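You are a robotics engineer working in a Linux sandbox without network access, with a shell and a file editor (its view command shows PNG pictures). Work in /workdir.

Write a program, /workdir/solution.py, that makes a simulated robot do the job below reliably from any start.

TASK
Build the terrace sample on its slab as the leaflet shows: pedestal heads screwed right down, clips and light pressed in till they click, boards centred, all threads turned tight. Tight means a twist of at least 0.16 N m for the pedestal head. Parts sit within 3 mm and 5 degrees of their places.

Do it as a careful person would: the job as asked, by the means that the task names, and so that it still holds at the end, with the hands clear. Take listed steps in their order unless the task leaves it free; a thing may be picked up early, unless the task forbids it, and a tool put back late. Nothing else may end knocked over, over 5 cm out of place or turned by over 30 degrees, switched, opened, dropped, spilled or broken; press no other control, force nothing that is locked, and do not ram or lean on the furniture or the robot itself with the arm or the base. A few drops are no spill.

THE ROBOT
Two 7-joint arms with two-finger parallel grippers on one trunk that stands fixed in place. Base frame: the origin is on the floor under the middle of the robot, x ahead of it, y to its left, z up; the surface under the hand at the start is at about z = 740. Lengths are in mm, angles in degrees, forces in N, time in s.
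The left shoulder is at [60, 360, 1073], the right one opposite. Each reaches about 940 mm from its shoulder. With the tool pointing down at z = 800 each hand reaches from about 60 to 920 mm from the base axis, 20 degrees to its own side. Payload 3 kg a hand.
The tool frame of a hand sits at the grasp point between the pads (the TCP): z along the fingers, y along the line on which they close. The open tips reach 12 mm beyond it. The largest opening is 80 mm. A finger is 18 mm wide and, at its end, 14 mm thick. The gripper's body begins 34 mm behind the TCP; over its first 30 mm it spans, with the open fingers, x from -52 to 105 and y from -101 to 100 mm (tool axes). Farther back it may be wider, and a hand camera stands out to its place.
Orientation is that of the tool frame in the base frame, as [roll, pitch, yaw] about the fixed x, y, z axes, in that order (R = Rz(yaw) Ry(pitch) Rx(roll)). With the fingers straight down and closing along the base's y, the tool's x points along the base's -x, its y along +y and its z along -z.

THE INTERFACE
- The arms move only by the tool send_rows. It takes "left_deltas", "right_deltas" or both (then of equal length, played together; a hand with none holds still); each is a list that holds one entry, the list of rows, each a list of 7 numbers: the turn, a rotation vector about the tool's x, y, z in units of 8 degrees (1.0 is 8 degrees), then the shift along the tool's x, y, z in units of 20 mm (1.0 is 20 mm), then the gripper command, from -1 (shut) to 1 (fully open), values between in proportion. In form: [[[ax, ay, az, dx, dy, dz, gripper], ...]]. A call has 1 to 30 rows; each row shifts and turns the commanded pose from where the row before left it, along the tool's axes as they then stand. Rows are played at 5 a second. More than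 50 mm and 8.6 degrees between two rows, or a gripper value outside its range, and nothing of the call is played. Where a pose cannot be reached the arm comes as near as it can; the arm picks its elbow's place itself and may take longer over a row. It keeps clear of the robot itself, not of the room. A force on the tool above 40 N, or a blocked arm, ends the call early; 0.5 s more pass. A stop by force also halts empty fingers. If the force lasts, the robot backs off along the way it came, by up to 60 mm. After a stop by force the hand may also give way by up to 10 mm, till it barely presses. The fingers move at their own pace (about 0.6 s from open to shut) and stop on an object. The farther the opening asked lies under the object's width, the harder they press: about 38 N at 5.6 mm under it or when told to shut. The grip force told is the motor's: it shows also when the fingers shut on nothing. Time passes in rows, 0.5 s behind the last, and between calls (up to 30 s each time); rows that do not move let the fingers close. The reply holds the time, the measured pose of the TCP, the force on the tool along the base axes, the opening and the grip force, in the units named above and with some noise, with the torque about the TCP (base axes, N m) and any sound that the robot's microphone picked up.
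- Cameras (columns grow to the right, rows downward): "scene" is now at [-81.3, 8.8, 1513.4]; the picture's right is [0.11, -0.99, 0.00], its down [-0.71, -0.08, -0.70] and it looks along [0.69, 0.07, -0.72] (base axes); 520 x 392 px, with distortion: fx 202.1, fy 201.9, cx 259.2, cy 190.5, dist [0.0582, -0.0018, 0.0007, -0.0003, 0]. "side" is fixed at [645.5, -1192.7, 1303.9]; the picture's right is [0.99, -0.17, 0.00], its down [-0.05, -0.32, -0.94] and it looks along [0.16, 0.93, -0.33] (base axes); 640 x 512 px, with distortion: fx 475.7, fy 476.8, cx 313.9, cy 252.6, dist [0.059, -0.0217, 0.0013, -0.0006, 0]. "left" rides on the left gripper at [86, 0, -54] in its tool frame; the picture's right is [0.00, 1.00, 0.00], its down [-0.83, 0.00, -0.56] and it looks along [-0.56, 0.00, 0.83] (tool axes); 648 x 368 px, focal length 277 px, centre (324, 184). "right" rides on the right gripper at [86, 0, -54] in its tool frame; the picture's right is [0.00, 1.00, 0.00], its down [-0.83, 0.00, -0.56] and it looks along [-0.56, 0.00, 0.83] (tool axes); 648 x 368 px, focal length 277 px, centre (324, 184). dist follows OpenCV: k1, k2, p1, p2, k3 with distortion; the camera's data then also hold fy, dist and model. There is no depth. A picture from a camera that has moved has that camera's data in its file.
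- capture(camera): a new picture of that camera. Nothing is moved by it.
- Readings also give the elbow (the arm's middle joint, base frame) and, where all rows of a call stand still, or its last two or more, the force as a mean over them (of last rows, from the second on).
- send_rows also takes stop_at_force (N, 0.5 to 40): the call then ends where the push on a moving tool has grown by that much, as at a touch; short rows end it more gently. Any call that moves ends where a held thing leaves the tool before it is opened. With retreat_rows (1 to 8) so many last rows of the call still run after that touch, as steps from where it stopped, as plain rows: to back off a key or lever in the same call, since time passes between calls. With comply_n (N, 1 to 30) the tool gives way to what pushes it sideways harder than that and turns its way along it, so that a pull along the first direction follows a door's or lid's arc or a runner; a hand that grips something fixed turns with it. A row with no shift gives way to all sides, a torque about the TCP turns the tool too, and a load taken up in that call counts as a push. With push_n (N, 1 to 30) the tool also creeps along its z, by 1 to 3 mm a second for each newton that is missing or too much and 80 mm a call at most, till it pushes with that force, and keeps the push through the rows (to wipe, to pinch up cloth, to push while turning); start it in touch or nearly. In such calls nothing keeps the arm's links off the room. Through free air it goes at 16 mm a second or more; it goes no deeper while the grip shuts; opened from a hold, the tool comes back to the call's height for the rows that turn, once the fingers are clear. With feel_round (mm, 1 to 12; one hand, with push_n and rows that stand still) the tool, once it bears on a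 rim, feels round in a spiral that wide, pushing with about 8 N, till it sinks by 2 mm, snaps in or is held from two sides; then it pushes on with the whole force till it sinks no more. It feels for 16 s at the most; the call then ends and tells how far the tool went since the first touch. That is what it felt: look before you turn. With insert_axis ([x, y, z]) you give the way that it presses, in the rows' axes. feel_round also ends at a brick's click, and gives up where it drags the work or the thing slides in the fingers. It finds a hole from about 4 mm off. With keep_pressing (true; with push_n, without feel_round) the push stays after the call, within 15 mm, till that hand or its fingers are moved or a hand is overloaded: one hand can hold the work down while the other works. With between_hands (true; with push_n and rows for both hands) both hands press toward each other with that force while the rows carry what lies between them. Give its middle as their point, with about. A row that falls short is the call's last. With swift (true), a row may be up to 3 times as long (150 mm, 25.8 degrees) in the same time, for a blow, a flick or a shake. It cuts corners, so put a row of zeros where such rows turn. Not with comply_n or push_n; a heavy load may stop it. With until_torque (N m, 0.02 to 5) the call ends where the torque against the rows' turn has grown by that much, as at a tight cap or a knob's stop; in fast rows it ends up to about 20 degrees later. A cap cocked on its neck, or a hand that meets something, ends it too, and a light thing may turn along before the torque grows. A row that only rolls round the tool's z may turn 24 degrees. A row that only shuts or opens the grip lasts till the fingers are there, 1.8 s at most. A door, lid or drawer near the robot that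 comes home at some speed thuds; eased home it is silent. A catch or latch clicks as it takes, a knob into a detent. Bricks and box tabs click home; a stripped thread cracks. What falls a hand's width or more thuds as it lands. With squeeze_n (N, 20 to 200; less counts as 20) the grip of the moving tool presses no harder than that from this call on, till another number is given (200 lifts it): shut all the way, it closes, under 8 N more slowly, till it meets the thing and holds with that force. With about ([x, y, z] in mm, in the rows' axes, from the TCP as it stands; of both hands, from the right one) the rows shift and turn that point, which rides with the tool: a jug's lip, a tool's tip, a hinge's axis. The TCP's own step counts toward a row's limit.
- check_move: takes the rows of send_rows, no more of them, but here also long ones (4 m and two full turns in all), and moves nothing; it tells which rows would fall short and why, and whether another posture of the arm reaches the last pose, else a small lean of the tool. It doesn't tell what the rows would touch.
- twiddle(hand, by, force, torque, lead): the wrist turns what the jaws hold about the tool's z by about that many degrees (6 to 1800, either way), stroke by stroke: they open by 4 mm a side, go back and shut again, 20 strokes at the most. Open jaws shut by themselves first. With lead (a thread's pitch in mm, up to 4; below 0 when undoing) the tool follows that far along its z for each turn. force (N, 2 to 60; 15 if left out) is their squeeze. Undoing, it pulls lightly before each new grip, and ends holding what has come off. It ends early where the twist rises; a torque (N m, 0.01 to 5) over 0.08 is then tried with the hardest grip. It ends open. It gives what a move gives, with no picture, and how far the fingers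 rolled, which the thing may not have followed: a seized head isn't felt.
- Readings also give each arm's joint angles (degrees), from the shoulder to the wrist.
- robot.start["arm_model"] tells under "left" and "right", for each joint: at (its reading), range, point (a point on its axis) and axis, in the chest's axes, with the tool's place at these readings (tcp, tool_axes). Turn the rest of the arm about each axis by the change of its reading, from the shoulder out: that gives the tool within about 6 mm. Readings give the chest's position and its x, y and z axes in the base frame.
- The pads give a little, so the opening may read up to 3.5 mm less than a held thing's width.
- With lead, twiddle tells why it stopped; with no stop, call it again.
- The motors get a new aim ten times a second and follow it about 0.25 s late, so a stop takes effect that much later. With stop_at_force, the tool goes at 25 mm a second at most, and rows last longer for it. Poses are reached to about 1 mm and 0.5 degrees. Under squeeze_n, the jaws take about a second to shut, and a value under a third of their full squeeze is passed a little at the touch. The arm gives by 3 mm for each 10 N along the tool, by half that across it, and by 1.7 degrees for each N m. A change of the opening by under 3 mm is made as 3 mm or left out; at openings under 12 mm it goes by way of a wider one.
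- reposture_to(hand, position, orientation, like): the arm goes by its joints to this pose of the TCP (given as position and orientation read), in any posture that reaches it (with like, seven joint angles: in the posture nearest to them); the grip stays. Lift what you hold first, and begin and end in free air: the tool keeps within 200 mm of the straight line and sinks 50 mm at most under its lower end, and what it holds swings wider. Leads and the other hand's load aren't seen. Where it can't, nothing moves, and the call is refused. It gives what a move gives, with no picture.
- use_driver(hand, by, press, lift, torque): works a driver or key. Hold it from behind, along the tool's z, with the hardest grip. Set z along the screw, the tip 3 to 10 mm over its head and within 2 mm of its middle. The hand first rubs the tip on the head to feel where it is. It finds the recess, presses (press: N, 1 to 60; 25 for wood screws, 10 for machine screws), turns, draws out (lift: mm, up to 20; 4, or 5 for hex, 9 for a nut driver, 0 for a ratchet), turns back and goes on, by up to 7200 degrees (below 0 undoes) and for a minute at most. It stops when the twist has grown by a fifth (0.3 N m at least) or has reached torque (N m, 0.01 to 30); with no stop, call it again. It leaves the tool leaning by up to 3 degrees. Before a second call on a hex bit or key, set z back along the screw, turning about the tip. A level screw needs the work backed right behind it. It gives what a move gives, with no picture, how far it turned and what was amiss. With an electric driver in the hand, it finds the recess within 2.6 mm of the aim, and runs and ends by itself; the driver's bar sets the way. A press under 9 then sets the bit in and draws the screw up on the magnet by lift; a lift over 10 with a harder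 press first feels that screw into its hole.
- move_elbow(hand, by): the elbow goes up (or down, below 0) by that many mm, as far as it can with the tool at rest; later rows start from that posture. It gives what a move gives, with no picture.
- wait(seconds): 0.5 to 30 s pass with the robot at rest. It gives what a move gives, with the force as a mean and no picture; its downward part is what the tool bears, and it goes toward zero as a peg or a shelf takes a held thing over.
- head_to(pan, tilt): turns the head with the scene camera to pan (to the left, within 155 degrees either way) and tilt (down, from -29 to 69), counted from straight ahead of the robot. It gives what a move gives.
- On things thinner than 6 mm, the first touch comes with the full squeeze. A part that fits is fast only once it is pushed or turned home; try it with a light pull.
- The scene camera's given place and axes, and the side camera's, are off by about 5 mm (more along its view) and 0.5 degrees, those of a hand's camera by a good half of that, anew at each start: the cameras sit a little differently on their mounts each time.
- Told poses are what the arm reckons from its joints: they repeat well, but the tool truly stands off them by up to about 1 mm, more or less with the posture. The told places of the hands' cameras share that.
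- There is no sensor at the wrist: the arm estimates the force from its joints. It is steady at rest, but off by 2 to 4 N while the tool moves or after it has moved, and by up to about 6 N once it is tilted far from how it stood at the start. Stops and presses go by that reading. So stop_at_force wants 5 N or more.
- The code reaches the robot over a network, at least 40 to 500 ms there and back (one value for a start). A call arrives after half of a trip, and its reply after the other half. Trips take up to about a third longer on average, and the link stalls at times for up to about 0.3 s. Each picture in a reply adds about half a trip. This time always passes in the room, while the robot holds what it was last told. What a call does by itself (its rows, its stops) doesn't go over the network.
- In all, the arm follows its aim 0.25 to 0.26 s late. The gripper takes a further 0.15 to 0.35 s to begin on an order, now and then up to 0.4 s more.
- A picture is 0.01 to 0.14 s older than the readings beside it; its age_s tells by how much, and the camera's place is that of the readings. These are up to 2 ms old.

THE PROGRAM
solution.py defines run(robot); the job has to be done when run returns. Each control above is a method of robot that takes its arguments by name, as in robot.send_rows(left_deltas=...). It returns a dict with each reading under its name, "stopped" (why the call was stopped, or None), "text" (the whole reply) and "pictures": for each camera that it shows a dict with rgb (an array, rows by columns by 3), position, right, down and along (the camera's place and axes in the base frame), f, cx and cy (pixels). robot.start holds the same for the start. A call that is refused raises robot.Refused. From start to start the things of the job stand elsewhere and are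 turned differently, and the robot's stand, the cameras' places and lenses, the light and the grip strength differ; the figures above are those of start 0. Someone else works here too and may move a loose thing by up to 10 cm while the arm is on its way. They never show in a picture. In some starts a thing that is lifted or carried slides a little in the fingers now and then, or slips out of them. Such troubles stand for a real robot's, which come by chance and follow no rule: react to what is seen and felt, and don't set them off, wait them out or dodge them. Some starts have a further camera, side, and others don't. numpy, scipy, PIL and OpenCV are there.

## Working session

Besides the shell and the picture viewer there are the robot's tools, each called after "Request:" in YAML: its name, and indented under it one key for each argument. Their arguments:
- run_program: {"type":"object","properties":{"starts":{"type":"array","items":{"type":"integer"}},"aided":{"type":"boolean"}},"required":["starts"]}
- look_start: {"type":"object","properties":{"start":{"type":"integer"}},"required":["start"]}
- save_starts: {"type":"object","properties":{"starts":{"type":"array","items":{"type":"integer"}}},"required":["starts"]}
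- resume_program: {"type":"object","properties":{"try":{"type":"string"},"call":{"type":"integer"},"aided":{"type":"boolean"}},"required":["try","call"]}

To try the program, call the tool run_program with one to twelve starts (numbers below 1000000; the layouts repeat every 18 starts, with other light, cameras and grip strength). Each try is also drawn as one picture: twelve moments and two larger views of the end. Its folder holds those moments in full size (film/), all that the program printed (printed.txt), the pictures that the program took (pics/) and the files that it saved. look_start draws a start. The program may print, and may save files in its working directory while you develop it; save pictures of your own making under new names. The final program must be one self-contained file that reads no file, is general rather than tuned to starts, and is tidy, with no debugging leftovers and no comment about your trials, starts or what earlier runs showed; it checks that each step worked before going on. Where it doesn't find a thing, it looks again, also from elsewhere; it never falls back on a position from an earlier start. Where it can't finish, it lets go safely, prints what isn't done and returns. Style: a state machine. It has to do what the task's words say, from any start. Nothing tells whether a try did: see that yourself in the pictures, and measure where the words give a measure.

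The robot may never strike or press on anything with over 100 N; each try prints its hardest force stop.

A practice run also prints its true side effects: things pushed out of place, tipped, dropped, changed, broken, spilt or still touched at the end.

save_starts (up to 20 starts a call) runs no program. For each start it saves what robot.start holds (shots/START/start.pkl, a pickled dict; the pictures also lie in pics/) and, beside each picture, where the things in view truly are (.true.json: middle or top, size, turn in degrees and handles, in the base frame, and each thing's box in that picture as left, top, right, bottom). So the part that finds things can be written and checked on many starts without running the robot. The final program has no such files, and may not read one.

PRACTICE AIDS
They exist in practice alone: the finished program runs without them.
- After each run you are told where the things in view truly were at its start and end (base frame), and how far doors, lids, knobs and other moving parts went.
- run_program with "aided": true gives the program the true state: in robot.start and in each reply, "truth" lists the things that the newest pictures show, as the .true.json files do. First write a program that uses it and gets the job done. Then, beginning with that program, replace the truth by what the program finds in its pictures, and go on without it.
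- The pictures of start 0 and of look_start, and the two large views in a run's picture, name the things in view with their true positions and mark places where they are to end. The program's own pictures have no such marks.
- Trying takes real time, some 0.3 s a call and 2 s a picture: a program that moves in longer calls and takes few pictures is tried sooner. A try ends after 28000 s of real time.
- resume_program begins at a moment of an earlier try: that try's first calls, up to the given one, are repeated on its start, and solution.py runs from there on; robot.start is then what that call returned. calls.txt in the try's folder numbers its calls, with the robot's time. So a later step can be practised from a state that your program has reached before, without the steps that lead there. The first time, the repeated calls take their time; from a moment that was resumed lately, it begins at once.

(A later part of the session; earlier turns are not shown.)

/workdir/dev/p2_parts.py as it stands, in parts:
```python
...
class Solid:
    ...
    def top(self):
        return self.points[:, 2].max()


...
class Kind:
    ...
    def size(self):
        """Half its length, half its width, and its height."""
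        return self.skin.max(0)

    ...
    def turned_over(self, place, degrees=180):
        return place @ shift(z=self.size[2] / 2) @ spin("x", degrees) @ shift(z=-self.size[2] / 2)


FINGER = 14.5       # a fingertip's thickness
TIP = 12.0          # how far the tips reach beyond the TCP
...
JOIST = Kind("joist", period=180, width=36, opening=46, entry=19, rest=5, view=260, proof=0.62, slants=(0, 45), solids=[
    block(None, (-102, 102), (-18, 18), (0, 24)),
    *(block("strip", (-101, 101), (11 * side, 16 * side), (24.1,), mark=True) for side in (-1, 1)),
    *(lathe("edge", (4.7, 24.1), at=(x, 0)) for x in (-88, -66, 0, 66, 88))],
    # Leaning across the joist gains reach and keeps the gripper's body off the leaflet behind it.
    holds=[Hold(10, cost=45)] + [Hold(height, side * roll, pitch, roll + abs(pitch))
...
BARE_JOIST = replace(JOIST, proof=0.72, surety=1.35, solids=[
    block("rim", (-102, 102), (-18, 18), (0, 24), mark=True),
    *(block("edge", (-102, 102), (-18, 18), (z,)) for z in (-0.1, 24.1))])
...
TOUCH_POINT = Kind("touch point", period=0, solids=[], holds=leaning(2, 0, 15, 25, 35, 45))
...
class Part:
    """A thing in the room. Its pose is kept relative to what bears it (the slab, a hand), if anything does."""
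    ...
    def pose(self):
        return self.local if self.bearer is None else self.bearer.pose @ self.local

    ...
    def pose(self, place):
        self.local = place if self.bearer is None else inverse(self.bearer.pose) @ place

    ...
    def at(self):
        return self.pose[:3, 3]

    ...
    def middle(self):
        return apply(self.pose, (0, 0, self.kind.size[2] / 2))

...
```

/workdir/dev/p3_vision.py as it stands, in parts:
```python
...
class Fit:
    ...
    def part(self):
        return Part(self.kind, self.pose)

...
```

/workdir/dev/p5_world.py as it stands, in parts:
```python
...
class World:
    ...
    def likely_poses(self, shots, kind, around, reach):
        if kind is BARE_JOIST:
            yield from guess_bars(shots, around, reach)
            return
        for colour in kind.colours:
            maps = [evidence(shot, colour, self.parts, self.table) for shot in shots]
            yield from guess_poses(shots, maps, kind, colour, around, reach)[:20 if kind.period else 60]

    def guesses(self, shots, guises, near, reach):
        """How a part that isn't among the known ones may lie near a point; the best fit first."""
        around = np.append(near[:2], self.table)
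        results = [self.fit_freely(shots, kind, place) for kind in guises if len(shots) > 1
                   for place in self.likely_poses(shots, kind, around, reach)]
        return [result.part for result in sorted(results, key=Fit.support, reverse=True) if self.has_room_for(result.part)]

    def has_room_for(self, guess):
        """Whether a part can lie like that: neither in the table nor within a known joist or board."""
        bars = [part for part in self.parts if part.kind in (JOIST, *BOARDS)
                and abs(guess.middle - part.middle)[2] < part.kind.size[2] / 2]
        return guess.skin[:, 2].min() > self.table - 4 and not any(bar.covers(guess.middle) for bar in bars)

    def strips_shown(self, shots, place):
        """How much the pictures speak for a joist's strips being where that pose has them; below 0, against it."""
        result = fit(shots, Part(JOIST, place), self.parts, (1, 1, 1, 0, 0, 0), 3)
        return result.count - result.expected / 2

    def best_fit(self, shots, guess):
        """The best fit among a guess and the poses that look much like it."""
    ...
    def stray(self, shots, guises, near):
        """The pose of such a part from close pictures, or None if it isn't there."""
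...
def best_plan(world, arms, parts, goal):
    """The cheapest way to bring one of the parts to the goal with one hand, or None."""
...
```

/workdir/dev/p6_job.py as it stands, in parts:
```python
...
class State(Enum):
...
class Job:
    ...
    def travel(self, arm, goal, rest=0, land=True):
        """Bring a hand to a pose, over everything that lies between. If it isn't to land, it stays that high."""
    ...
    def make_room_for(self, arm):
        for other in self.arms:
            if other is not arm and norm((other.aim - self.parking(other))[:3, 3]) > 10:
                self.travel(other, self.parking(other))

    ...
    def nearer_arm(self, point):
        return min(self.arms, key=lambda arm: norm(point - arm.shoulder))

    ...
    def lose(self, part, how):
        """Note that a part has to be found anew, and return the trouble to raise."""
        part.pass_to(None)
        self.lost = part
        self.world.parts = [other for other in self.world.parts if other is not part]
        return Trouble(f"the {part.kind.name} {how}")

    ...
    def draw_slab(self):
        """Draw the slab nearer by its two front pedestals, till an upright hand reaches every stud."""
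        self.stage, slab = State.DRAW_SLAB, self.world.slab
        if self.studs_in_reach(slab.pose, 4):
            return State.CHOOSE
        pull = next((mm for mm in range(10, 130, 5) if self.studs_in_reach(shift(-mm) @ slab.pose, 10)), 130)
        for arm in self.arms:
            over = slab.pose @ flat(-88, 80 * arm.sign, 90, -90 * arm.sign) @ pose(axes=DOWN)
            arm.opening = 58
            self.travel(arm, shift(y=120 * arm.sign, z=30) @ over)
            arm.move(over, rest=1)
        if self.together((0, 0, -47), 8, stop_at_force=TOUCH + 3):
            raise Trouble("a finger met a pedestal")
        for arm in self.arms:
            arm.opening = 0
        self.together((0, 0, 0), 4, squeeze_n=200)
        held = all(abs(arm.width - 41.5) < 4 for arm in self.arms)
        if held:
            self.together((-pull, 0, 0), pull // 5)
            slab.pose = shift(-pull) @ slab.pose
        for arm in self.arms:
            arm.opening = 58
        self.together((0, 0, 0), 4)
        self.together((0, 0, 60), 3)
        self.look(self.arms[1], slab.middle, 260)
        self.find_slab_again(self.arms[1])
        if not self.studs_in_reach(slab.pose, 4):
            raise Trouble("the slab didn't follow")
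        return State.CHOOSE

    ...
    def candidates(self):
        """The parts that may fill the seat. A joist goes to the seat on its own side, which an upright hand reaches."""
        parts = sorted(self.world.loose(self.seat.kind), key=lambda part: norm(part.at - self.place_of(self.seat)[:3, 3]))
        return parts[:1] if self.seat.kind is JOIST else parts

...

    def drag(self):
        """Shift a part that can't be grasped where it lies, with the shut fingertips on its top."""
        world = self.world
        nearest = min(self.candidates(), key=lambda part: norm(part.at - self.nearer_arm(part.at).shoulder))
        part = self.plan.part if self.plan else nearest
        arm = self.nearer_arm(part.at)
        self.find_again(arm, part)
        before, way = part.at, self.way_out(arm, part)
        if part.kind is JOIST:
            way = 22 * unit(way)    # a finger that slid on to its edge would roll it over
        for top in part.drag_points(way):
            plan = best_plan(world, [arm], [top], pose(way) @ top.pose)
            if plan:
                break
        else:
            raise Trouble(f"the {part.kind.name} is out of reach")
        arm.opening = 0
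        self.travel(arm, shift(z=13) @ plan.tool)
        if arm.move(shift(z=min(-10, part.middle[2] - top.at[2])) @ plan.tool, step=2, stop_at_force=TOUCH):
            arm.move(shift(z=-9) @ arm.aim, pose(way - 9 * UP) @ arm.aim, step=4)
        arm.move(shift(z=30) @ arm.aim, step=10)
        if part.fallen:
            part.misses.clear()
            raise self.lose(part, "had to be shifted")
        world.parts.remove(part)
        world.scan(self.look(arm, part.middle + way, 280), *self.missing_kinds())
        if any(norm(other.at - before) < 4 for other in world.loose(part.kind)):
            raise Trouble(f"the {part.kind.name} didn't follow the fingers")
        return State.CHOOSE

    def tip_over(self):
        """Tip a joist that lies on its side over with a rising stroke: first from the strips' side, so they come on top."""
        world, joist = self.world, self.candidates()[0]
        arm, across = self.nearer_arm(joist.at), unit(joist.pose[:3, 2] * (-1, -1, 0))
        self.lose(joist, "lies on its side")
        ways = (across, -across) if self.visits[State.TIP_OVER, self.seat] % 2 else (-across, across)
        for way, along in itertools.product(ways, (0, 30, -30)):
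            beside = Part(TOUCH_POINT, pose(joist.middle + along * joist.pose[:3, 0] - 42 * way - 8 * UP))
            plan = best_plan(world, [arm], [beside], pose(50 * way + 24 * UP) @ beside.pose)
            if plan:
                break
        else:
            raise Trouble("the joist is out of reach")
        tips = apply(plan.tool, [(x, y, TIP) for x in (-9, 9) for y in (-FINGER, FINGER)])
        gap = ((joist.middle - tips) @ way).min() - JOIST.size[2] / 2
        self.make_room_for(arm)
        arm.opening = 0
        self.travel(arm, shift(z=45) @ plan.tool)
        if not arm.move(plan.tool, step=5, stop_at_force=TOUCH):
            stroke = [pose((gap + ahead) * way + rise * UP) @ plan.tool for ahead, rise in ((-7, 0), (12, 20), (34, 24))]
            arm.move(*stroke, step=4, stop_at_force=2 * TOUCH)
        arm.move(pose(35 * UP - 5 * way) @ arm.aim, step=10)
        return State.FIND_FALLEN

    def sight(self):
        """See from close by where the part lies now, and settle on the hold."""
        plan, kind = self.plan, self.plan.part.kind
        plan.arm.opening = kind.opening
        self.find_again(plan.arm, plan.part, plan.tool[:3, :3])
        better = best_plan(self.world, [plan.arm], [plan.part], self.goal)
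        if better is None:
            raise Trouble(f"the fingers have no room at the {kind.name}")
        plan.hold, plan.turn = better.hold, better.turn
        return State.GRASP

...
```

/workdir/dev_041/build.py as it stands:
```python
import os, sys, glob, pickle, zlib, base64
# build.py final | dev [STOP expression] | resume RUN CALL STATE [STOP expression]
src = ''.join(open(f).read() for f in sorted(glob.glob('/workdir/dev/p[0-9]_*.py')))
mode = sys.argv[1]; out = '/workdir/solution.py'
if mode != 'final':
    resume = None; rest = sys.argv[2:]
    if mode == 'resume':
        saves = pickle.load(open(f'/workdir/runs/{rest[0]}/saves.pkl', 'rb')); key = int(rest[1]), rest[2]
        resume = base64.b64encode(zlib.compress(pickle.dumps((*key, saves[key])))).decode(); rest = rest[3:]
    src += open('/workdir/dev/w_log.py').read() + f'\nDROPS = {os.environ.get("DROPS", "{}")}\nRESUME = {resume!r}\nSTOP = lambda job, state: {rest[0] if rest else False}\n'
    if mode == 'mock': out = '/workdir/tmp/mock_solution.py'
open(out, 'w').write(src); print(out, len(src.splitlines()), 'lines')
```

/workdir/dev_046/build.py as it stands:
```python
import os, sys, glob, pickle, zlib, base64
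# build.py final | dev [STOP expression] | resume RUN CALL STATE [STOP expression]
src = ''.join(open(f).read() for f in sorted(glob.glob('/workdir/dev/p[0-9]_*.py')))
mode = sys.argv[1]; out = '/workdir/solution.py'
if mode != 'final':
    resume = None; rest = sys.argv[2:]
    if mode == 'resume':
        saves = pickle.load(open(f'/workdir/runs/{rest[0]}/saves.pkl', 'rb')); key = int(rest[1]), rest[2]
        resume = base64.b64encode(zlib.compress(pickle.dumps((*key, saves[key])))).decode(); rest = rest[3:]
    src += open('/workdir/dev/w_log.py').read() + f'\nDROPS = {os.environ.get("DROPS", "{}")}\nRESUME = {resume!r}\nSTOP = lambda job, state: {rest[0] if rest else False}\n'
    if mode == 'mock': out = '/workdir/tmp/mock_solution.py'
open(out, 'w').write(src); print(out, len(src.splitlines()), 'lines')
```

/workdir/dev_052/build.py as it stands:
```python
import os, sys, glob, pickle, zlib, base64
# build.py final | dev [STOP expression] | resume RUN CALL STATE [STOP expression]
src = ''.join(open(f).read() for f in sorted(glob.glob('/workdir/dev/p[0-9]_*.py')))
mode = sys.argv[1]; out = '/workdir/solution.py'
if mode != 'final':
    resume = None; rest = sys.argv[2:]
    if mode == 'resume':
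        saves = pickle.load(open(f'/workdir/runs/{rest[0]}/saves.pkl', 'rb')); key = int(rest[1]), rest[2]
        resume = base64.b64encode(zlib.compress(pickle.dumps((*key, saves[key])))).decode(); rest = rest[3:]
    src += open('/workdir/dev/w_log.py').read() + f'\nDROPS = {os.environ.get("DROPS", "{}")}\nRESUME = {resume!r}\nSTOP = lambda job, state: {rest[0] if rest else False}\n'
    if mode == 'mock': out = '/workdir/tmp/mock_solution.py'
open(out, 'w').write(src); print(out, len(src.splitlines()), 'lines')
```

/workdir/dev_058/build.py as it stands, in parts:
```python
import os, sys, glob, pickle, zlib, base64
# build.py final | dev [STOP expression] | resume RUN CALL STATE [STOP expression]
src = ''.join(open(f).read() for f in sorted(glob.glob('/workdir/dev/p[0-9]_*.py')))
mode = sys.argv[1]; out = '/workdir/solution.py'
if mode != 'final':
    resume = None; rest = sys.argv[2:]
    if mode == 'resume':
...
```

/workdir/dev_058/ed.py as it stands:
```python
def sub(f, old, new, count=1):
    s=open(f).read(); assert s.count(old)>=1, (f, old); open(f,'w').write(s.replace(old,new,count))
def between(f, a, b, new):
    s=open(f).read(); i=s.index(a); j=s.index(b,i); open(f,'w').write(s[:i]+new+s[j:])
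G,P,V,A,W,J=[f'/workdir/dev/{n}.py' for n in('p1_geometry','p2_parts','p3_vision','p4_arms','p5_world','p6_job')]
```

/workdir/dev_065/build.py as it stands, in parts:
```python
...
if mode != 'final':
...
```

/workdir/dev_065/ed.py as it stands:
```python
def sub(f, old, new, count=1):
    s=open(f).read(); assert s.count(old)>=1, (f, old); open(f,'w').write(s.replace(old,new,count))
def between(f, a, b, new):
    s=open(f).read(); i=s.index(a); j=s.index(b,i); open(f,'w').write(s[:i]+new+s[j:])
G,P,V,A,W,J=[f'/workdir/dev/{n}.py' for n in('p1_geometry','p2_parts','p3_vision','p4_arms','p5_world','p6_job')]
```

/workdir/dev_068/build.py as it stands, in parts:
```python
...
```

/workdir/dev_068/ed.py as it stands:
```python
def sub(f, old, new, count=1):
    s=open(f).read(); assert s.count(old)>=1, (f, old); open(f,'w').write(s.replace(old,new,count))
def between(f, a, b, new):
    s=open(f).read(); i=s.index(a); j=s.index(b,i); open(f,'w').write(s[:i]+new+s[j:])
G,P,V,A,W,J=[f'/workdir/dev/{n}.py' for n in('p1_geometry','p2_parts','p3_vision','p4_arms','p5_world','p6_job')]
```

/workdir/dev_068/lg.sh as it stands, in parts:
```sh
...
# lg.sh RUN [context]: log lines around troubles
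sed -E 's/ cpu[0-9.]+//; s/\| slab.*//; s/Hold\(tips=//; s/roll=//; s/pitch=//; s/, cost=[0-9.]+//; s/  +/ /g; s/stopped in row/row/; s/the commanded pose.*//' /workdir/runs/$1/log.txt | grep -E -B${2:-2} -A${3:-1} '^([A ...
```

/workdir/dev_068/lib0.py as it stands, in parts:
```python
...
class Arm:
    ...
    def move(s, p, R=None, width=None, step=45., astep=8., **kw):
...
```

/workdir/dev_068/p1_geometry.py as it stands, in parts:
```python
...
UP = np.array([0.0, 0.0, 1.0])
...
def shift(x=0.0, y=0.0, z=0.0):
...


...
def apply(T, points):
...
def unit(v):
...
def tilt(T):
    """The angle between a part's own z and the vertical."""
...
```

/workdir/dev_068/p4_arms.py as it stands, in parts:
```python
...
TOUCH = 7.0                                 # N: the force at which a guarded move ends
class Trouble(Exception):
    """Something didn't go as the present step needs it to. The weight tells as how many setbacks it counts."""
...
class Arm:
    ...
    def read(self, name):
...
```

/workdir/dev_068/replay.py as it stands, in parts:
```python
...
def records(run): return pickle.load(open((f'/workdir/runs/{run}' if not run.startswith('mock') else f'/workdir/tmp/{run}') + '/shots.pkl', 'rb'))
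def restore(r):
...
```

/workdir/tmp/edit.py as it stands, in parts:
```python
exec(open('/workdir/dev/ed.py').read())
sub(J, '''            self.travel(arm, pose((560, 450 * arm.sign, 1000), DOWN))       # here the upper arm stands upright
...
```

```bash
cd /workdir && python3 - <<'E'
exec(open('/workdir/dev/ed.py').read())
between(J,'    def tip_over(self):','    def sight(self):','''    def tip_over(self):
        """Roll a joist that lies on its side over by its upper edge: first away from the strips, so they come on top."""
        joist = self.candidates()[0]
        arm, way = self.nearer_arm(joist.at), unit(joist.pose[:3, 2] * (-1, -1, 0))
        if self.visits[State.TIP_OVER, self.seat] % 3 != 1:
            way = -way
        self.lose(joist, "lies on its side")
        edge = Part(TOUCH_POINT, pose(joist.middle + JOIST.size[2] / 2 * way + JOIST.size[1] * UP))
        plan = best_plan(self.world, [arm], [edge], pose(40 * way) @ edge.pose)
        if plan is None:
            raise Trouble("the joist is out of reach")
        tips = apply(plan.tool, [(x, y, TIP) for x in (-9, 9) for y in (-FINGER, FINGER)])
        overlap = ((edge.at - tips) @ way).max()
        self.make_room_for(arm)
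        self.stroke(arm, pose((overlap - 9) * way) @ plan.tool, 34 * way, depth=16, give=4)
        return State.FIND_FALLEN

''')
sub(J,'''        arm.opening = 0
        self.travel(arm, shift(z=13) @ plan.tool)
        if arm.move(shift(z=min(-10, part.middle[2] - top.at[2])) @ plan.tool, step=2, stop_at_force=TOUCH):
            arm.move(shift(z=-9) @ arm.aim, pose(way - 9 * UP) @ arm.aim, step=4)
        arm.move(shift(z=30) @ arm.aim, step=10)
''','''        self.stroke(arm, plan.tool, way, depth=max(10, top.at[2] - part.middle[2]), give=9)
''')
sub(J,'''    def drag(self):''','''    def stroke(self, arm, tool, way, depth, give):
        """Feel for a top down to that depth with the shut fingertips, press till the arm gives so far, and go along."""
        arm.opening = 0
        self.travel(arm, shift(z=13) @ tool)
        if arm.move(shift(z=-depth) @ tool, step=2, stop_at_force=TOUCH):
            arm.move(shift(z=-give) @ arm.aim, pose(way - give * UP) @ arm.aim, step=4)
        arm.move(shift(z=30) @ arm.aim, step=10)

    def drag(self):''')
E
DROPS="{'toss':1}" python3 dev/build.py resume 072_start295 67 CHOOSE "state is State.CHOOSE and job.visits[State.TIP_OVER, job.seat] >= 1"; head -3 runs/072_start295/calls.txt; tail -2 runs/072_start295/calls.txt
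```

```text
/workdir/solution.py 2248 lines
1 3.2 s send_rows
2 5.8 s send_rows
3 6.1 s capture
82 230.8 s send_rows
83 231.2 s capture
```

Request:
resume_program:
  try: "072_start295"
  call: 67
  aided: true

```text
start 295: the program ran to its end; ended at 215 s after 16 calls; force stops 0; side effects: none; picture: runs/073_start295/film.png
truly, at the start (base frame, mm): pedestal slab middle [739.0, 76.0, 766.0], turned -96.0 degrees; joist pad middle [696.0, -296.0, 744.0], turned -94.0 degrees; joist pad middle [715.0, -360.0, 744.0], turned -83.0 degrees; joist pad middle [778.0, -292.0, 744.0], turned -88.0 degrees; joist pad middle [841.0, -385.0, 744.0], turned -87.0 degrees; aluminium joist middle [861.0, 418.0, 752.0], turned -13.0 degrees; aluminium joist middle [864.0, -239.0, 752.0], turned 0.0 degrees; reeded teak board middle [571.0, 381.0, 750.0], turned -88.0 degrees; drilled teak board middle [756.0, 368.0, 750.0], turned -89.0 degrees; reeded teak board middle [671.0, 393.0, 750.0], turned -89.0 degrees; pedestal head middle [701.0, -142.0, 766.0], turned -97.0 degrees; pedestal head middle [714.0, -224.0, 766.0], turned -85.0 degrees; pedestal head middle [780.0, -120.0, 766.0], turned -83.0 degrees; pedestal head middle [795.0, -220.0, 766.0], turned -95.0 degrees; board clip middle [589.0, -151.0, 754.0], turned -93.0 degrees; board clip middle [586.0, -199.0, 754.0], turned -93.0 degrees
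truly, at the end (base frame, mm): pedestal slab middle [685.0, 76.0, 766.0], turned -96.0 degrees; joist pad middle [696.0, -296.0, 744.0], turned -94.0 degrees; joist pad middle [715.0, -360.0, 744.0], turned -83.0 degrees; joist pad middle [778.0, -292.0, 744.0], turned -88.0 degrees; joist pad middle [841.0, -385.0, 744.0], turned -87.0 degrees; aluminium joist middle [823.0, 350.0, 752.0], turned 8.0 degrees; aluminium joist middle [864.0, -239.0, 752.0], turned 0.0 degrees; reeded teak board middle [571.0, 381.0, 750.0], turned -88.0 degrees; drilled teak board middle [756.0, 368.0, 750.0], turned -89.0 degrees; reeded teak board middle [671.0, 393.0, 750.0], turned -89.0 degrees; pedestal head middle [701.0, -142.0, 766.0], turned -97.0 degrees; pedestal head middle [714.0, -224.0, 766.0], turned -85.0 degrees; pedestal head middle [780.0, -120.0, 766.0], turned -83.0 degrees; pedestal head middle [795.0, -220.0, 766.0], turned -95.0 degrees; board clip middle [589.0, -151.0, 754.0], turned -93.0 degrees; board clip middle [586.0, -199.0, 754.0], turned -93.0 degrees
3 log lines; last: [71] t214 FIND_FALLEN>CHOOSE cpu17.1 joist [823.1 350.5 740.2] err [0.1 0.5 0.3] dyaw 0.5 tilt 0.0/0 | slab [686.   75.2 739.7] err [ 1.  -0.8  0.2] d
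```

```bash
cd /workdir && d=$(ls -td runs/* | head -1); echo $d; sed 's/| slab.*//' $d/log.txt | cut -c1-150; grep "TIP_OVER t" $d/log2.txt | cut -c1-150
```

```text
runs/073_start295
[67] t165 CHOOSE>TIP_OVER cpu0.0
[67] t176 TIP_OVER>FIND_FALLEN cpu0.0
[71] t214 FIND_FALLEN>CHOOSE cpu17.1 joist [823.1 350.5 740.2] err [0.1 0.5 0.3] dyaw 0.5 tilt 0.0/0 
  68 TIP_OVER t168.4 l n12 [827.5, 351.6, 803.3] [-179.9, 0.0, 164.9] F[-0.2, -0.4, -1.5] Tz-0.02 w0.0 J[2, 60, -2, 64, 2, 56, -16] 
  69 TIP_OVER t171.4 l n15 [827.9, 351.4, 788.5] [-179.9, 0.0, 164.9] F[-2.8, 0.0, 5.3] Tz0.08 w0.0 J[2, 62, -2, 63, 2, 55, -16] ['stopped in row 11 (
  70 TIP_OVER t174.5 l n11 [794.1, 345.8, 783.8] [-179.9, 0.1, 164.9] F[0.0, -0.3, -0.9] Tz-0.02 w0.0 J[3, 55, -2, 77, 2, 48, -15] 
  71 TIP_OVER t175.9 l n3 [794.3, 345.8, 814.2] [-179.9, 0.1, 164.9] F[-1.0, 0.8, -2.4] Tz-0.04 w0.0 J[3, 52, -2, 78, 2, 50, -15] 
```

```bash
cd /workdir && DROPS="{'state':'FIND_FALLEN','unseat':1,'toss':1}" python3 dev/build.py resume 069_start284 89 CHOOSE "state is State.SIGHT or state is State.CHOOSE and job.visits[State.TIP_OVER, job.seat] >= 1"
```

```text
/workdir/solution.py 2248 lines
```

Request:
resume_program:
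  try: "069_start284"
  call: 89
  aided: true

```text
start 284: the program ran to its end; ended at 291 s after 28 calls; force stops 0; side effects: none; picture: runs/074_start284/film.png
truly, at the start (base frame, mm): pedestal slab middle [742.0, 54.0, 766.0], turned -92.0 degrees; joist pad middle [696.0, -280.0, 744.0], turned -87.0 degrees; joist pad middle [645.0, -391.0, 744.0], turned -86.0 degrees; joist pad middle [784.0, -299.0, 744.0], turned -87.0 degrees; joist pad middle [815.0, -406.0, 744.0], turned -98.0 degrees; aluminium joist middle [837.0, 334.0, 752.0], turned -1.0 degrees; aluminium joist middle [887.0, -251.0, 752.0], turned -11.0 degrees; reeded teak board middle [578.0, 396.0, 750.0], turned -90.0 degrees; drilled teak board middle [765.0, 371.0, 750.0], turned -92.0 degrees; reeded teak board middle [653.0, 341.0, 750.0], turned -90.0 degrees; pedestal head middle [706.0, -138.0, 766.0], turned -76.0 degrees; pedestal head middle [693.0, -213.0, 766.0], turned -94.0 degrees; pedestal head middle [790.0, -131.0, 766.0], turned -99.0 degrees; pedestal head middle [776.0, -220.0, 766.0], turned -81.0 degrees; board clip middle [554.0, -138.0, 754.0], turned -80.0 degrees; board clip middle [562.0, -186.0, 754.0], turned -80.0 degrees
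truly, at the end (base frame, mm): pedestal slab middle [688.0, 54.0, 766.0], turned -92.0 degrees; joist pad middle [696.0, -280.0, 744.0], turned -87.0 degrees; joist pad middle [645.0, -391.0, 744.0], turned -86.0 degrees; joist pad middle [784.0, -299.0, 744.0], turned -87.0 degrees; joist pad middle [815.0, -406.0, 744.0], turned -98.0 degrees; aluminium joist middle [750.0, 228.0, 765.0], turned -106.0 degrees; aluminium joist middle [894.0, -256.0, 752.0], turned -19.0 degrees; reeded teak board middle [578.0, 396.0, 750.0], turned -90.0 degrees; drilled teak board middle [766.0, 373.0, 750.0], turned -92.0 degrees; reeded teak board middle [653.0, 341.0, 750.0], turned -90.0 degrees; pedestal head middle [706.0, -136.0, 766.0], turned -76.0 degrees; pedestal head middle [652.0, -209.0, 766.0], turned -83.0 degrees; pedestal head middle [790.0, -131.0, 766.0], turned -99.0 degrees; pedestal head middle [697.0, -187.0, 772.0], turned -38.0 degrees; board clip middle [554.0, -138.0, 754.0], turned -81.0 degrees; board clip middle [562.0, -186.0, 754.0], turned -81.0 degrees
4 log lines; last: [105] t291 FIND_FALLEN>CHOOSE cpu18.4 joist [ 893.8 -256.4  739.6] err [-0.2 -0.4 -0.3] dyaw 0.7 tilt 0.0/0 | slab [687.7  54.2 739.3] err [-0.3  0.2
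```

```bash
cd /workdir && DROPS="{'toss':1}" python3 dev/build.py resume 070_start285 43 FIND_FALLEN "state in (State.GRASP, State.RECOVER) or state is State.CHOOSE and job.visits[State.TIP_OVER, job.seat] >= 3"
```

```text
/workdir/solution.py 2248 lines
```

Request:
resume_program:
  try: "070_start285"
  call: 43
  aided: true

```text
start 285: the program ran to its end; ended at 229 s after 34 calls; force stops 0; side effects: none; picture: runs/075_start285/film.png
truly, at the start (base frame, mm): pedestal slab middle [748.0, 60.0, 766.0], turned -87.0 degrees; joist pad middle [697.0, -296.0, 744.0], turned -113.0 degrees; joist pad middle [680.0, -396.0, 744.0], turned -116.0 degrees; joist pad middle [796.0, -280.0, 744.0], turned -91.0 degrees; joist pad middle [783.0, -348.0, 744.0], turned -54.0 degrees; aluminium joist middle [865.0, 399.0, 752.0], turned 8.0 degrees; aluminium joist middle [884.0, -267.0, 752.0], turned 12.0 degrees; reeded teak board middle [583.0, 390.0, 750.0], turned -87.0 degrees; drilled teak board middle [772.0, 367.0, 750.0], turned -95.0 degrees; reeded teak board middle [676.0, 385.0, 750.0], turned -85.0 degrees; pedestal head middle [710.0, -131.0, 766.0], turned -79.0 degrees; pedestal head middle [705.0, -222.0, 766.0], turned -98.0 degrees; pedestal head middle [786.0, -125.0, 766.0], turned -90.0 degrees; pedestal head middle [791.0, -213.0, 766.0], turned -93.0 degrees; board clip middle [564.0, -120.0, 754.0], turned -89.0 degrees; board clip middle [565.0, -168.0, 754.0], turned -89.0 degrees
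truly, at the end (base frame, mm): pedestal slab middle [675.0, 60.0, 766.0], turned -87.0 degrees; joist pad middle [697.0, -296.0, 744.0], turned -113.0 degrees; joist pad middle [680.0, -396.0, 744.0], turned -116.0 degrees; joist pad middle [796.0, -280.0, 744.0], turned -91.0 degrees; joist pad middle [783.0, -348.0, 744.0], turned -54.0 degrees; aluminium joist middle [744.0, 237.0, 772.0], turned 63.0 degrees; aluminium joist middle [884.0, -267.0, 752.0], turned 12.0 degrees; reeded teak board middle [583.0, 390.0, 750.0], turned -87.0 degrees; drilled teak board middle [772.0, 367.0, 750.0], turned -95.0 degrees; reeded teak board middle [676.0, 385.0, 750.0], turned -85.0 degrees; pedestal head middle [710.0, -131.0, 766.0], turned -79.0 degrees; pedestal head middle [705.0, -222.0, 766.0], turned -98.0 degrees; pedestal head middle [786.0, -125.0, 766.0], turned -90.0 degrees; pedestal head middle [791.0, -213.0, 766.0], turned -93.0 degrees; board clip middle [564.0, -120.0, 754.0], turned -89.0 degrees; board clip middle [565.0, -168.0, 754.0], turned -89.0 degrees
7 log lines; last: [71] t228 SIGHT>RECOVER cpu17.7 joist [738.7 227.2 765.1] err [-0.   0.9 -5.9] dyaw 0.8 tilt 85.4/7
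SIGHT: the fingers have no room at the joist
```

```bash
cd /workdir && python3 dev/build.py resume 071_start283 332 CHOOSE "job.seats[8].part or job.visits[State.RECOVER, job.seat] > 2 or state is State.CHOOSE and job.visits[State.TIP_OVER, job.seat] >= 3"
```

```text
/workdir/solution.py 2248 lines
```

Request:
resume_program:
  try: "071_start283"
  call: 332
  aided: true

```text
start 283: the program ran to its end; ended at 710 s after 33 calls; force stops 0; side effects: none; picture: runs/076_start283/film.png
truly, at the start (base frame, mm): pedestal slab middle [734.0, 69.0, 766.0], turned -84.0 degrees; joist pad middle [712.0, -292.0, 744.0], turned -94.0 degrees; joist pad middle [656.0, -386.0, 744.0], turned -123.0 degrees; joist pad middle [775.0, -284.0, 744.0], turned -89.0 degrees; joist pad middle [777.0, -356.0, 744.0], turned -112.0 degrees; aluminium joist middle [878.0, 374.0, 752.0], turned 0.0 degrees; aluminium joist middle [876.0, -267.0, 752.0], turned 16.0 degrees; reeded teak board middle [596.0, 398.0, 750.0], turned -85.0 degrees; drilled teak board middle [804.0, 363.0, 750.0], turned -95.0 degrees; reeded teak board middle [710.0, 401.0, 750.0], turned -94.0 degrees; pedestal head middle [717.0, -144.0, 766.0], turned -91.0 degrees; pedestal head middle [693.0, -219.0, 766.0], turned -92.0 degrees; pedestal head middle [788.0, -140.0, 766.0], turned -89.0 degrees; pedestal head middle [785.0, -213.0, 766.0], turned -90.0 degrees; board clip middle [580.0, -142.0, 754.0], turned -91.0 degrees; board clip middle [579.0, -190.0, 754.0], turned -91.0 degrees
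truly, at the end (base frame, mm): pedestal slab middle [664.0, 66.0, 766.0], turned -86.0 degrees; joist pad middle [569.0, 139.0, 807.0], turned -60.0 degrees; joist pad middle [745.0, 153.0, 807.0], turned -144.0 degrees; joist pad middle [757.0, -8.0, 807.0], turned -70.0 degrees; joist pad middle [581.0, -21.0, 807.0], turned -78.0 degrees; aluminium joist middle [658.0, 146.0, 823.0], turned 94.0 degrees; aluminium joist middle [876.0, -267.0, 752.0], turned 16.0 degrees; reeded teak board middle [596.0, 398.0, 750.0], turned -85.0 degrees; drilled teak board middle [805.0, 363.0, 750.0], turned -95.0 degrees; reeded teak board middle [710.0, 401.0, 750.0], turned -94.0 degrees; pedestal head middle [745.0, 153.0, 804.0], turned -70.0 degrees; pedestal head middle [757.0, -7.0, 804.0], turned -56.0 degrees; pedestal head middle [582.0, -20.0, 804.0], turned -41.0 degrees; pedestal head middle [570.0, 139.0, 804.0], turned -59.0 degrees; board clip middle [580.0, -142.0, 754.0], turned -91.0 degrees; board clip middle [579.0, -190.0, 754.0], turned -91.0 degrees
9 log lines; last: [363] t710 CHECK>CHOOSE cpu0.2 joist [657.3 145.7 811.6] err [-0.7 -0.3  0.6] dyaw 0.4 tilt 0.0/0 | slab [663.6  66.  739.9] err [-0.4 -0.   0.4] dyaw
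```

```bash
cd /workdir && for d in runs/074* runs/075* runs/076*; do echo $d; sed 's/| slab.*//' $d/log.txt | cut -c1-150; done
```

```text
runs/074_start284
[89] t229 FIND_FALLEN>CHOOSE cpu25.5 joist [ 887.1 -252.3  757.3] err [ 0.7 -0.4 -1.1] dyaw 0.1 tilt 91.9/90 
[101] t229 CHOOSE>TIP_OVER cpu0.0
[101] t252 TIP_OVER>FIND_FALLEN cpu0.1
[105] t291 FIND_FALLEN>CHOOSE cpu18.4 joist [ 893.8 -256.4  739.6] err [-0.2 -0.4 -0.3] dyaw 0.7 tilt 0.0/0 
runs/075_start285
[43] t141 FIND_FALLEN>CHOOSE cpu32.2 joist [739.  225.6 775.7] err [ 0.5  1.  -1. ] dyaw -32.1 tilt 93.0/93 
[55] t141 CHOOSE>TIP_OVER cpu0.0
[55] t169 TIP_OVER>FIND_FALLEN cpu0.0
[59] t209 FIND_FALLEN>CHOOSE cpu19.3 joist [745.1 239.8 759. ] err [ 0.7  1.1 -1.1] dyaw 0.8 tilt 8.3/7 
[71] t209 CHOOSE>SIGHT cpu0.0 seat8 left joist [745.1 239.8 759. ] Hold(height=2.2, roll=-14, pitch=0, cost=14, depth=5.0) turn 0 cost 16 
SIGHT: the fingers have no room at the joist
[71] t228 SIGHT>RECOVER cpu17.7 joist [738.7 227.2 765.1] err [-0.   0.9 -5.9] dyaw 0.8 tilt 85.4/7
runs/076_start283
[332] t632 CHOOSE>TIP_OVER cpu0.0
[332] t642 TIP_OVER>FIND_FALLEN cpu0.0
[336] t681 FIND_FALLEN>CHOOSE cpu21.1 joist [795.4 288.2 760.8] err [-0.6  0.2 -0.1] dyaw 0.3 tilt 0.0/0 
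[348] t681 CHOOSE>SIGHT cpu0.0 seat8 left joist [795.4 288.2 760.8] Hold(height=2.2, roll=14, pitch=0, cost=14, depth=5.0) turn 0 cost 17 
[348] t688 SIGHT>GRASP cpu0.3 joist [795.9 287.7 760.9] err [-0.1 -0.3 -0.1] dyaw 0.3 tilt 0.0/0
[350] t696 GRASP>CARRY cpu0.0 w36.9
[355] t700 CARRY>LOWER cpu0.2 joist [649.9 226.1 882.2] err [ 0.  -0.2  0.2] dyaw -0.2 tilt 6.2/6 inhand [ 0.2 -2.4 25.6] [ 7.9  0.4 -0.1] 
[357] t705 LOWER>RELEASE cpu0.0 off [ 0.4  0.1 -1.1] F[-1.7 -0.5  0.5]
[363] t710 CHECK>CHOOSE cpu0.2 joist [657.3 145.7 811.6] err [-0.7 -0.3  0.6] dyaw 0.4 tilt 0.0/0 
```

```bash
cd /workdir && cat > tmp/t5.py <<'E'
exec(open('/workdir/dev/replay.py').read())
rs=[r for r in records('075_start285') if r['state']=='SIGHT']
true=np.array((744,237,772.))
shots=[restore(r)[0] for r in rs[:3]]; w=restore(rs[2])[1]
for guise in JOIST.guises:
    g=w.guesses(shots,[guise],true,70); print(guise is JOIST,len(g))
    for q in g[:3]:
        r=w.best_fit(shots,q); print('    ',q.middle-true, int(tilt(q.pose)), '->', r.part.middle-true, int(tilt(r.pose)), f'{r.share:.2f}+{r.lengthwise:.2f}', r.convincing, w.has_room_for(r.part))
E
python3 tmp/t5.py
```

```text
True 6
     [ 0.6  1.2 -0.8] 8 -> [ 0.8  1.3 -0.9] 8 0.99+0.95 True True
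     [ 8.3 -2.7 -1.1] 7 -> [ 0.8  1.2 -0.9] 8 0.99+0.95 True True
     [ 19.9 -10.3   0.4] 4 -> [ 0.8  1.2 -0.9] 8 0.99+0.95 True True
False 36
     [ 0.3  1.3 -6.4] 94 -> [ 0.   0.9 -5.9] 94 0.82+0.66 True True
     [ 1.1  0.6 -3.7] 176 -> [ 1.8  2.3 -0.7] 164 0.68+0.75 False True
     [ 3.5  2.5 -6.1] 177 -> [ 3.7  6.  -1.9] 177 0.63+0.62 False True
```

```bash
cd /workdir && python3 - <<'E'
exec(open('/workdir/dev/ed.py').read())
sub(W,'''        if kind is BARE_JOIST:
            return max((result.pose, kind.turned_over(result.pose)), key=lambda place: self.strips_shown(shots, place))
''','''        if kind is BARE_JOIST:
            bare = max(result, self.best_fit(shots, Part(kind, kind.turned_over(result.pose, 90))), key=Fit.support)
            rolled = [kind.turned_over(bare.pose, roll) for roll in (0, 180, 90, 270)]
            kind, result = JOIST, self.best_fit(shots, Part(JOIST, min(rolled, key=tilt)))
            if not result.convincing:
                return max(rolled[:2], key=lambda place: self.strips_shown(shots, place))
''')
E
cat >> tmp/t5.py <<'E'
p=w.stray(shots,[BARE_JOIST],true); print(Part(JOIST,p).middle-true,tilt(p))
E
python3 tmp/t5.py | tail -1; OMP_NUM_THREADS=1 python3 dev/rolled_test.py 2 4 5 6 9 13 14 8 | cut -c1-170; python3 dev/build.py dev
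```

```text
[ 0.8  1.3 -0.9] 8.55963045092814
0 283 true ([712.0, 257.0, 766.0], -87.0, 172) far3 [3, 240, 111] close3 err [-0.4 -0.2 -0.7] yaw 0.2 tilt 172 0.00+0.00 0.87+0.82 41s
1 284 true ([750.0, 228.0, 765.0], -106.0, 173) far3 [1, 156, 212] close3 err [-1.   1.  -1.4] yaw -0.4 tilt 173 0.00+0.00 0.94+0.89 41s
2 284 true ([875.0, -248.0, 758.0], -19.0, 90) far3 [13, 245, 159] close3 err [ 0.7 -0.5 -0.7] yaw 0.1 tilt 92 0.94+1.00 0.88+0.82 37s
3 285 true ([723.0, 208.0, 771.0], 92.0, 75) far3 [5, 162, 102] close3 err [ 0.5  0.7 -0.3] yaw -21.6 tilt 74 0.80+0.85 0.70+0.78 21s
4 286 true ([805.0, 290.0, 769.0], 38.0, 13) far3 [9, 113, 125] close3 err [-0.1  0.7 -0.1] yaw -1.3 tilt 12 0.96+0.79 0.63+0.64 21s
5 286 true ([791.0, -151.0, 758.0], -34.0, 90) far3 [2, 160, 190] close3 err [-0.4  1.6 -0.5] yaw 0.5 tilt 91 0.99+0.86 0.83+0.83 38s
6 290 true ([707.0, -91.0, 758.0], -87.0, 90) far3 [1, 229, 134] close3 err [-0.2  1.7 -1. ] yaw 0.0 tilt 93 0.62+0.69 0.77+0.78 38s
7 295 true ([845.0, 354.0, 758.0], 11.0, 90) far3 [0, 248, 215] close3 err [ 0.   0.6 -0.4] yaw -0.1 tilt 89 0.83+0.50 0.83+0.82 35s
/workdir/solution.py 2252 lines
```

```bash
cd /workdir && python3 dev/build.py final && awk 'length>125{print FILENAME": "FNR": "length}' solution.py; grep -n "open(\|truth\|pickle\|practice\|DEV\|trial\b" solution.py | head; python3 -m pyflakes solution.py; sed -n 1,32p solution.py; cp solution.py solution_077.py; rm -rf dev_077; cp -r dev dev_077
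```

```text
/workdir/solution.py 2039 lines
960:        return max((fit([shot], trial, others, slack, reach) for trial in tries), key=lambda result: result.score)
1049:            results = [self.refit(shot, trial, 10 if kind is BOARD else 7) for trial in trials]
"""Builds the terrace sample on its slab: heads, pads, joists, clips, boards and light, in the leaflet's order.

The hand cameras find each thing by its colour and fit its outline. The state machine (Job, at the end of the file) takes
every part through SIGHT, GRASP, CARRY, LOWER, then SCREW or PRESS where it needs that, and CHECK. Whatever goes wrong leads
to RECOVER, from where the part is sought and taken anew.
"""
import itertools
import math
from collections import Counter
from contextlib import suppress
from dataclasses import dataclass, replace
from enum import Enum, auto
from functools import cached_property

import cv2
import numpy as np
from scipy.spatial.transform import Rotation

# ---------------------------------------------------------------- poses (4 x 4 matrices; mm and degrees)

UP = np.array([0.0, 0.0, 1.0])
DOWN = np.diag([-1.0, 1.0, -1.0])      # fingers straight down, camera on the robot's side


def pose(p=(0, 0, 0), axes=None):
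    T = np.eye(4)
    T[:3, 3] = p
    if axes is not None:
        T[:3, :3] = axes
    return T
python3.13: No module named pyflakes
```

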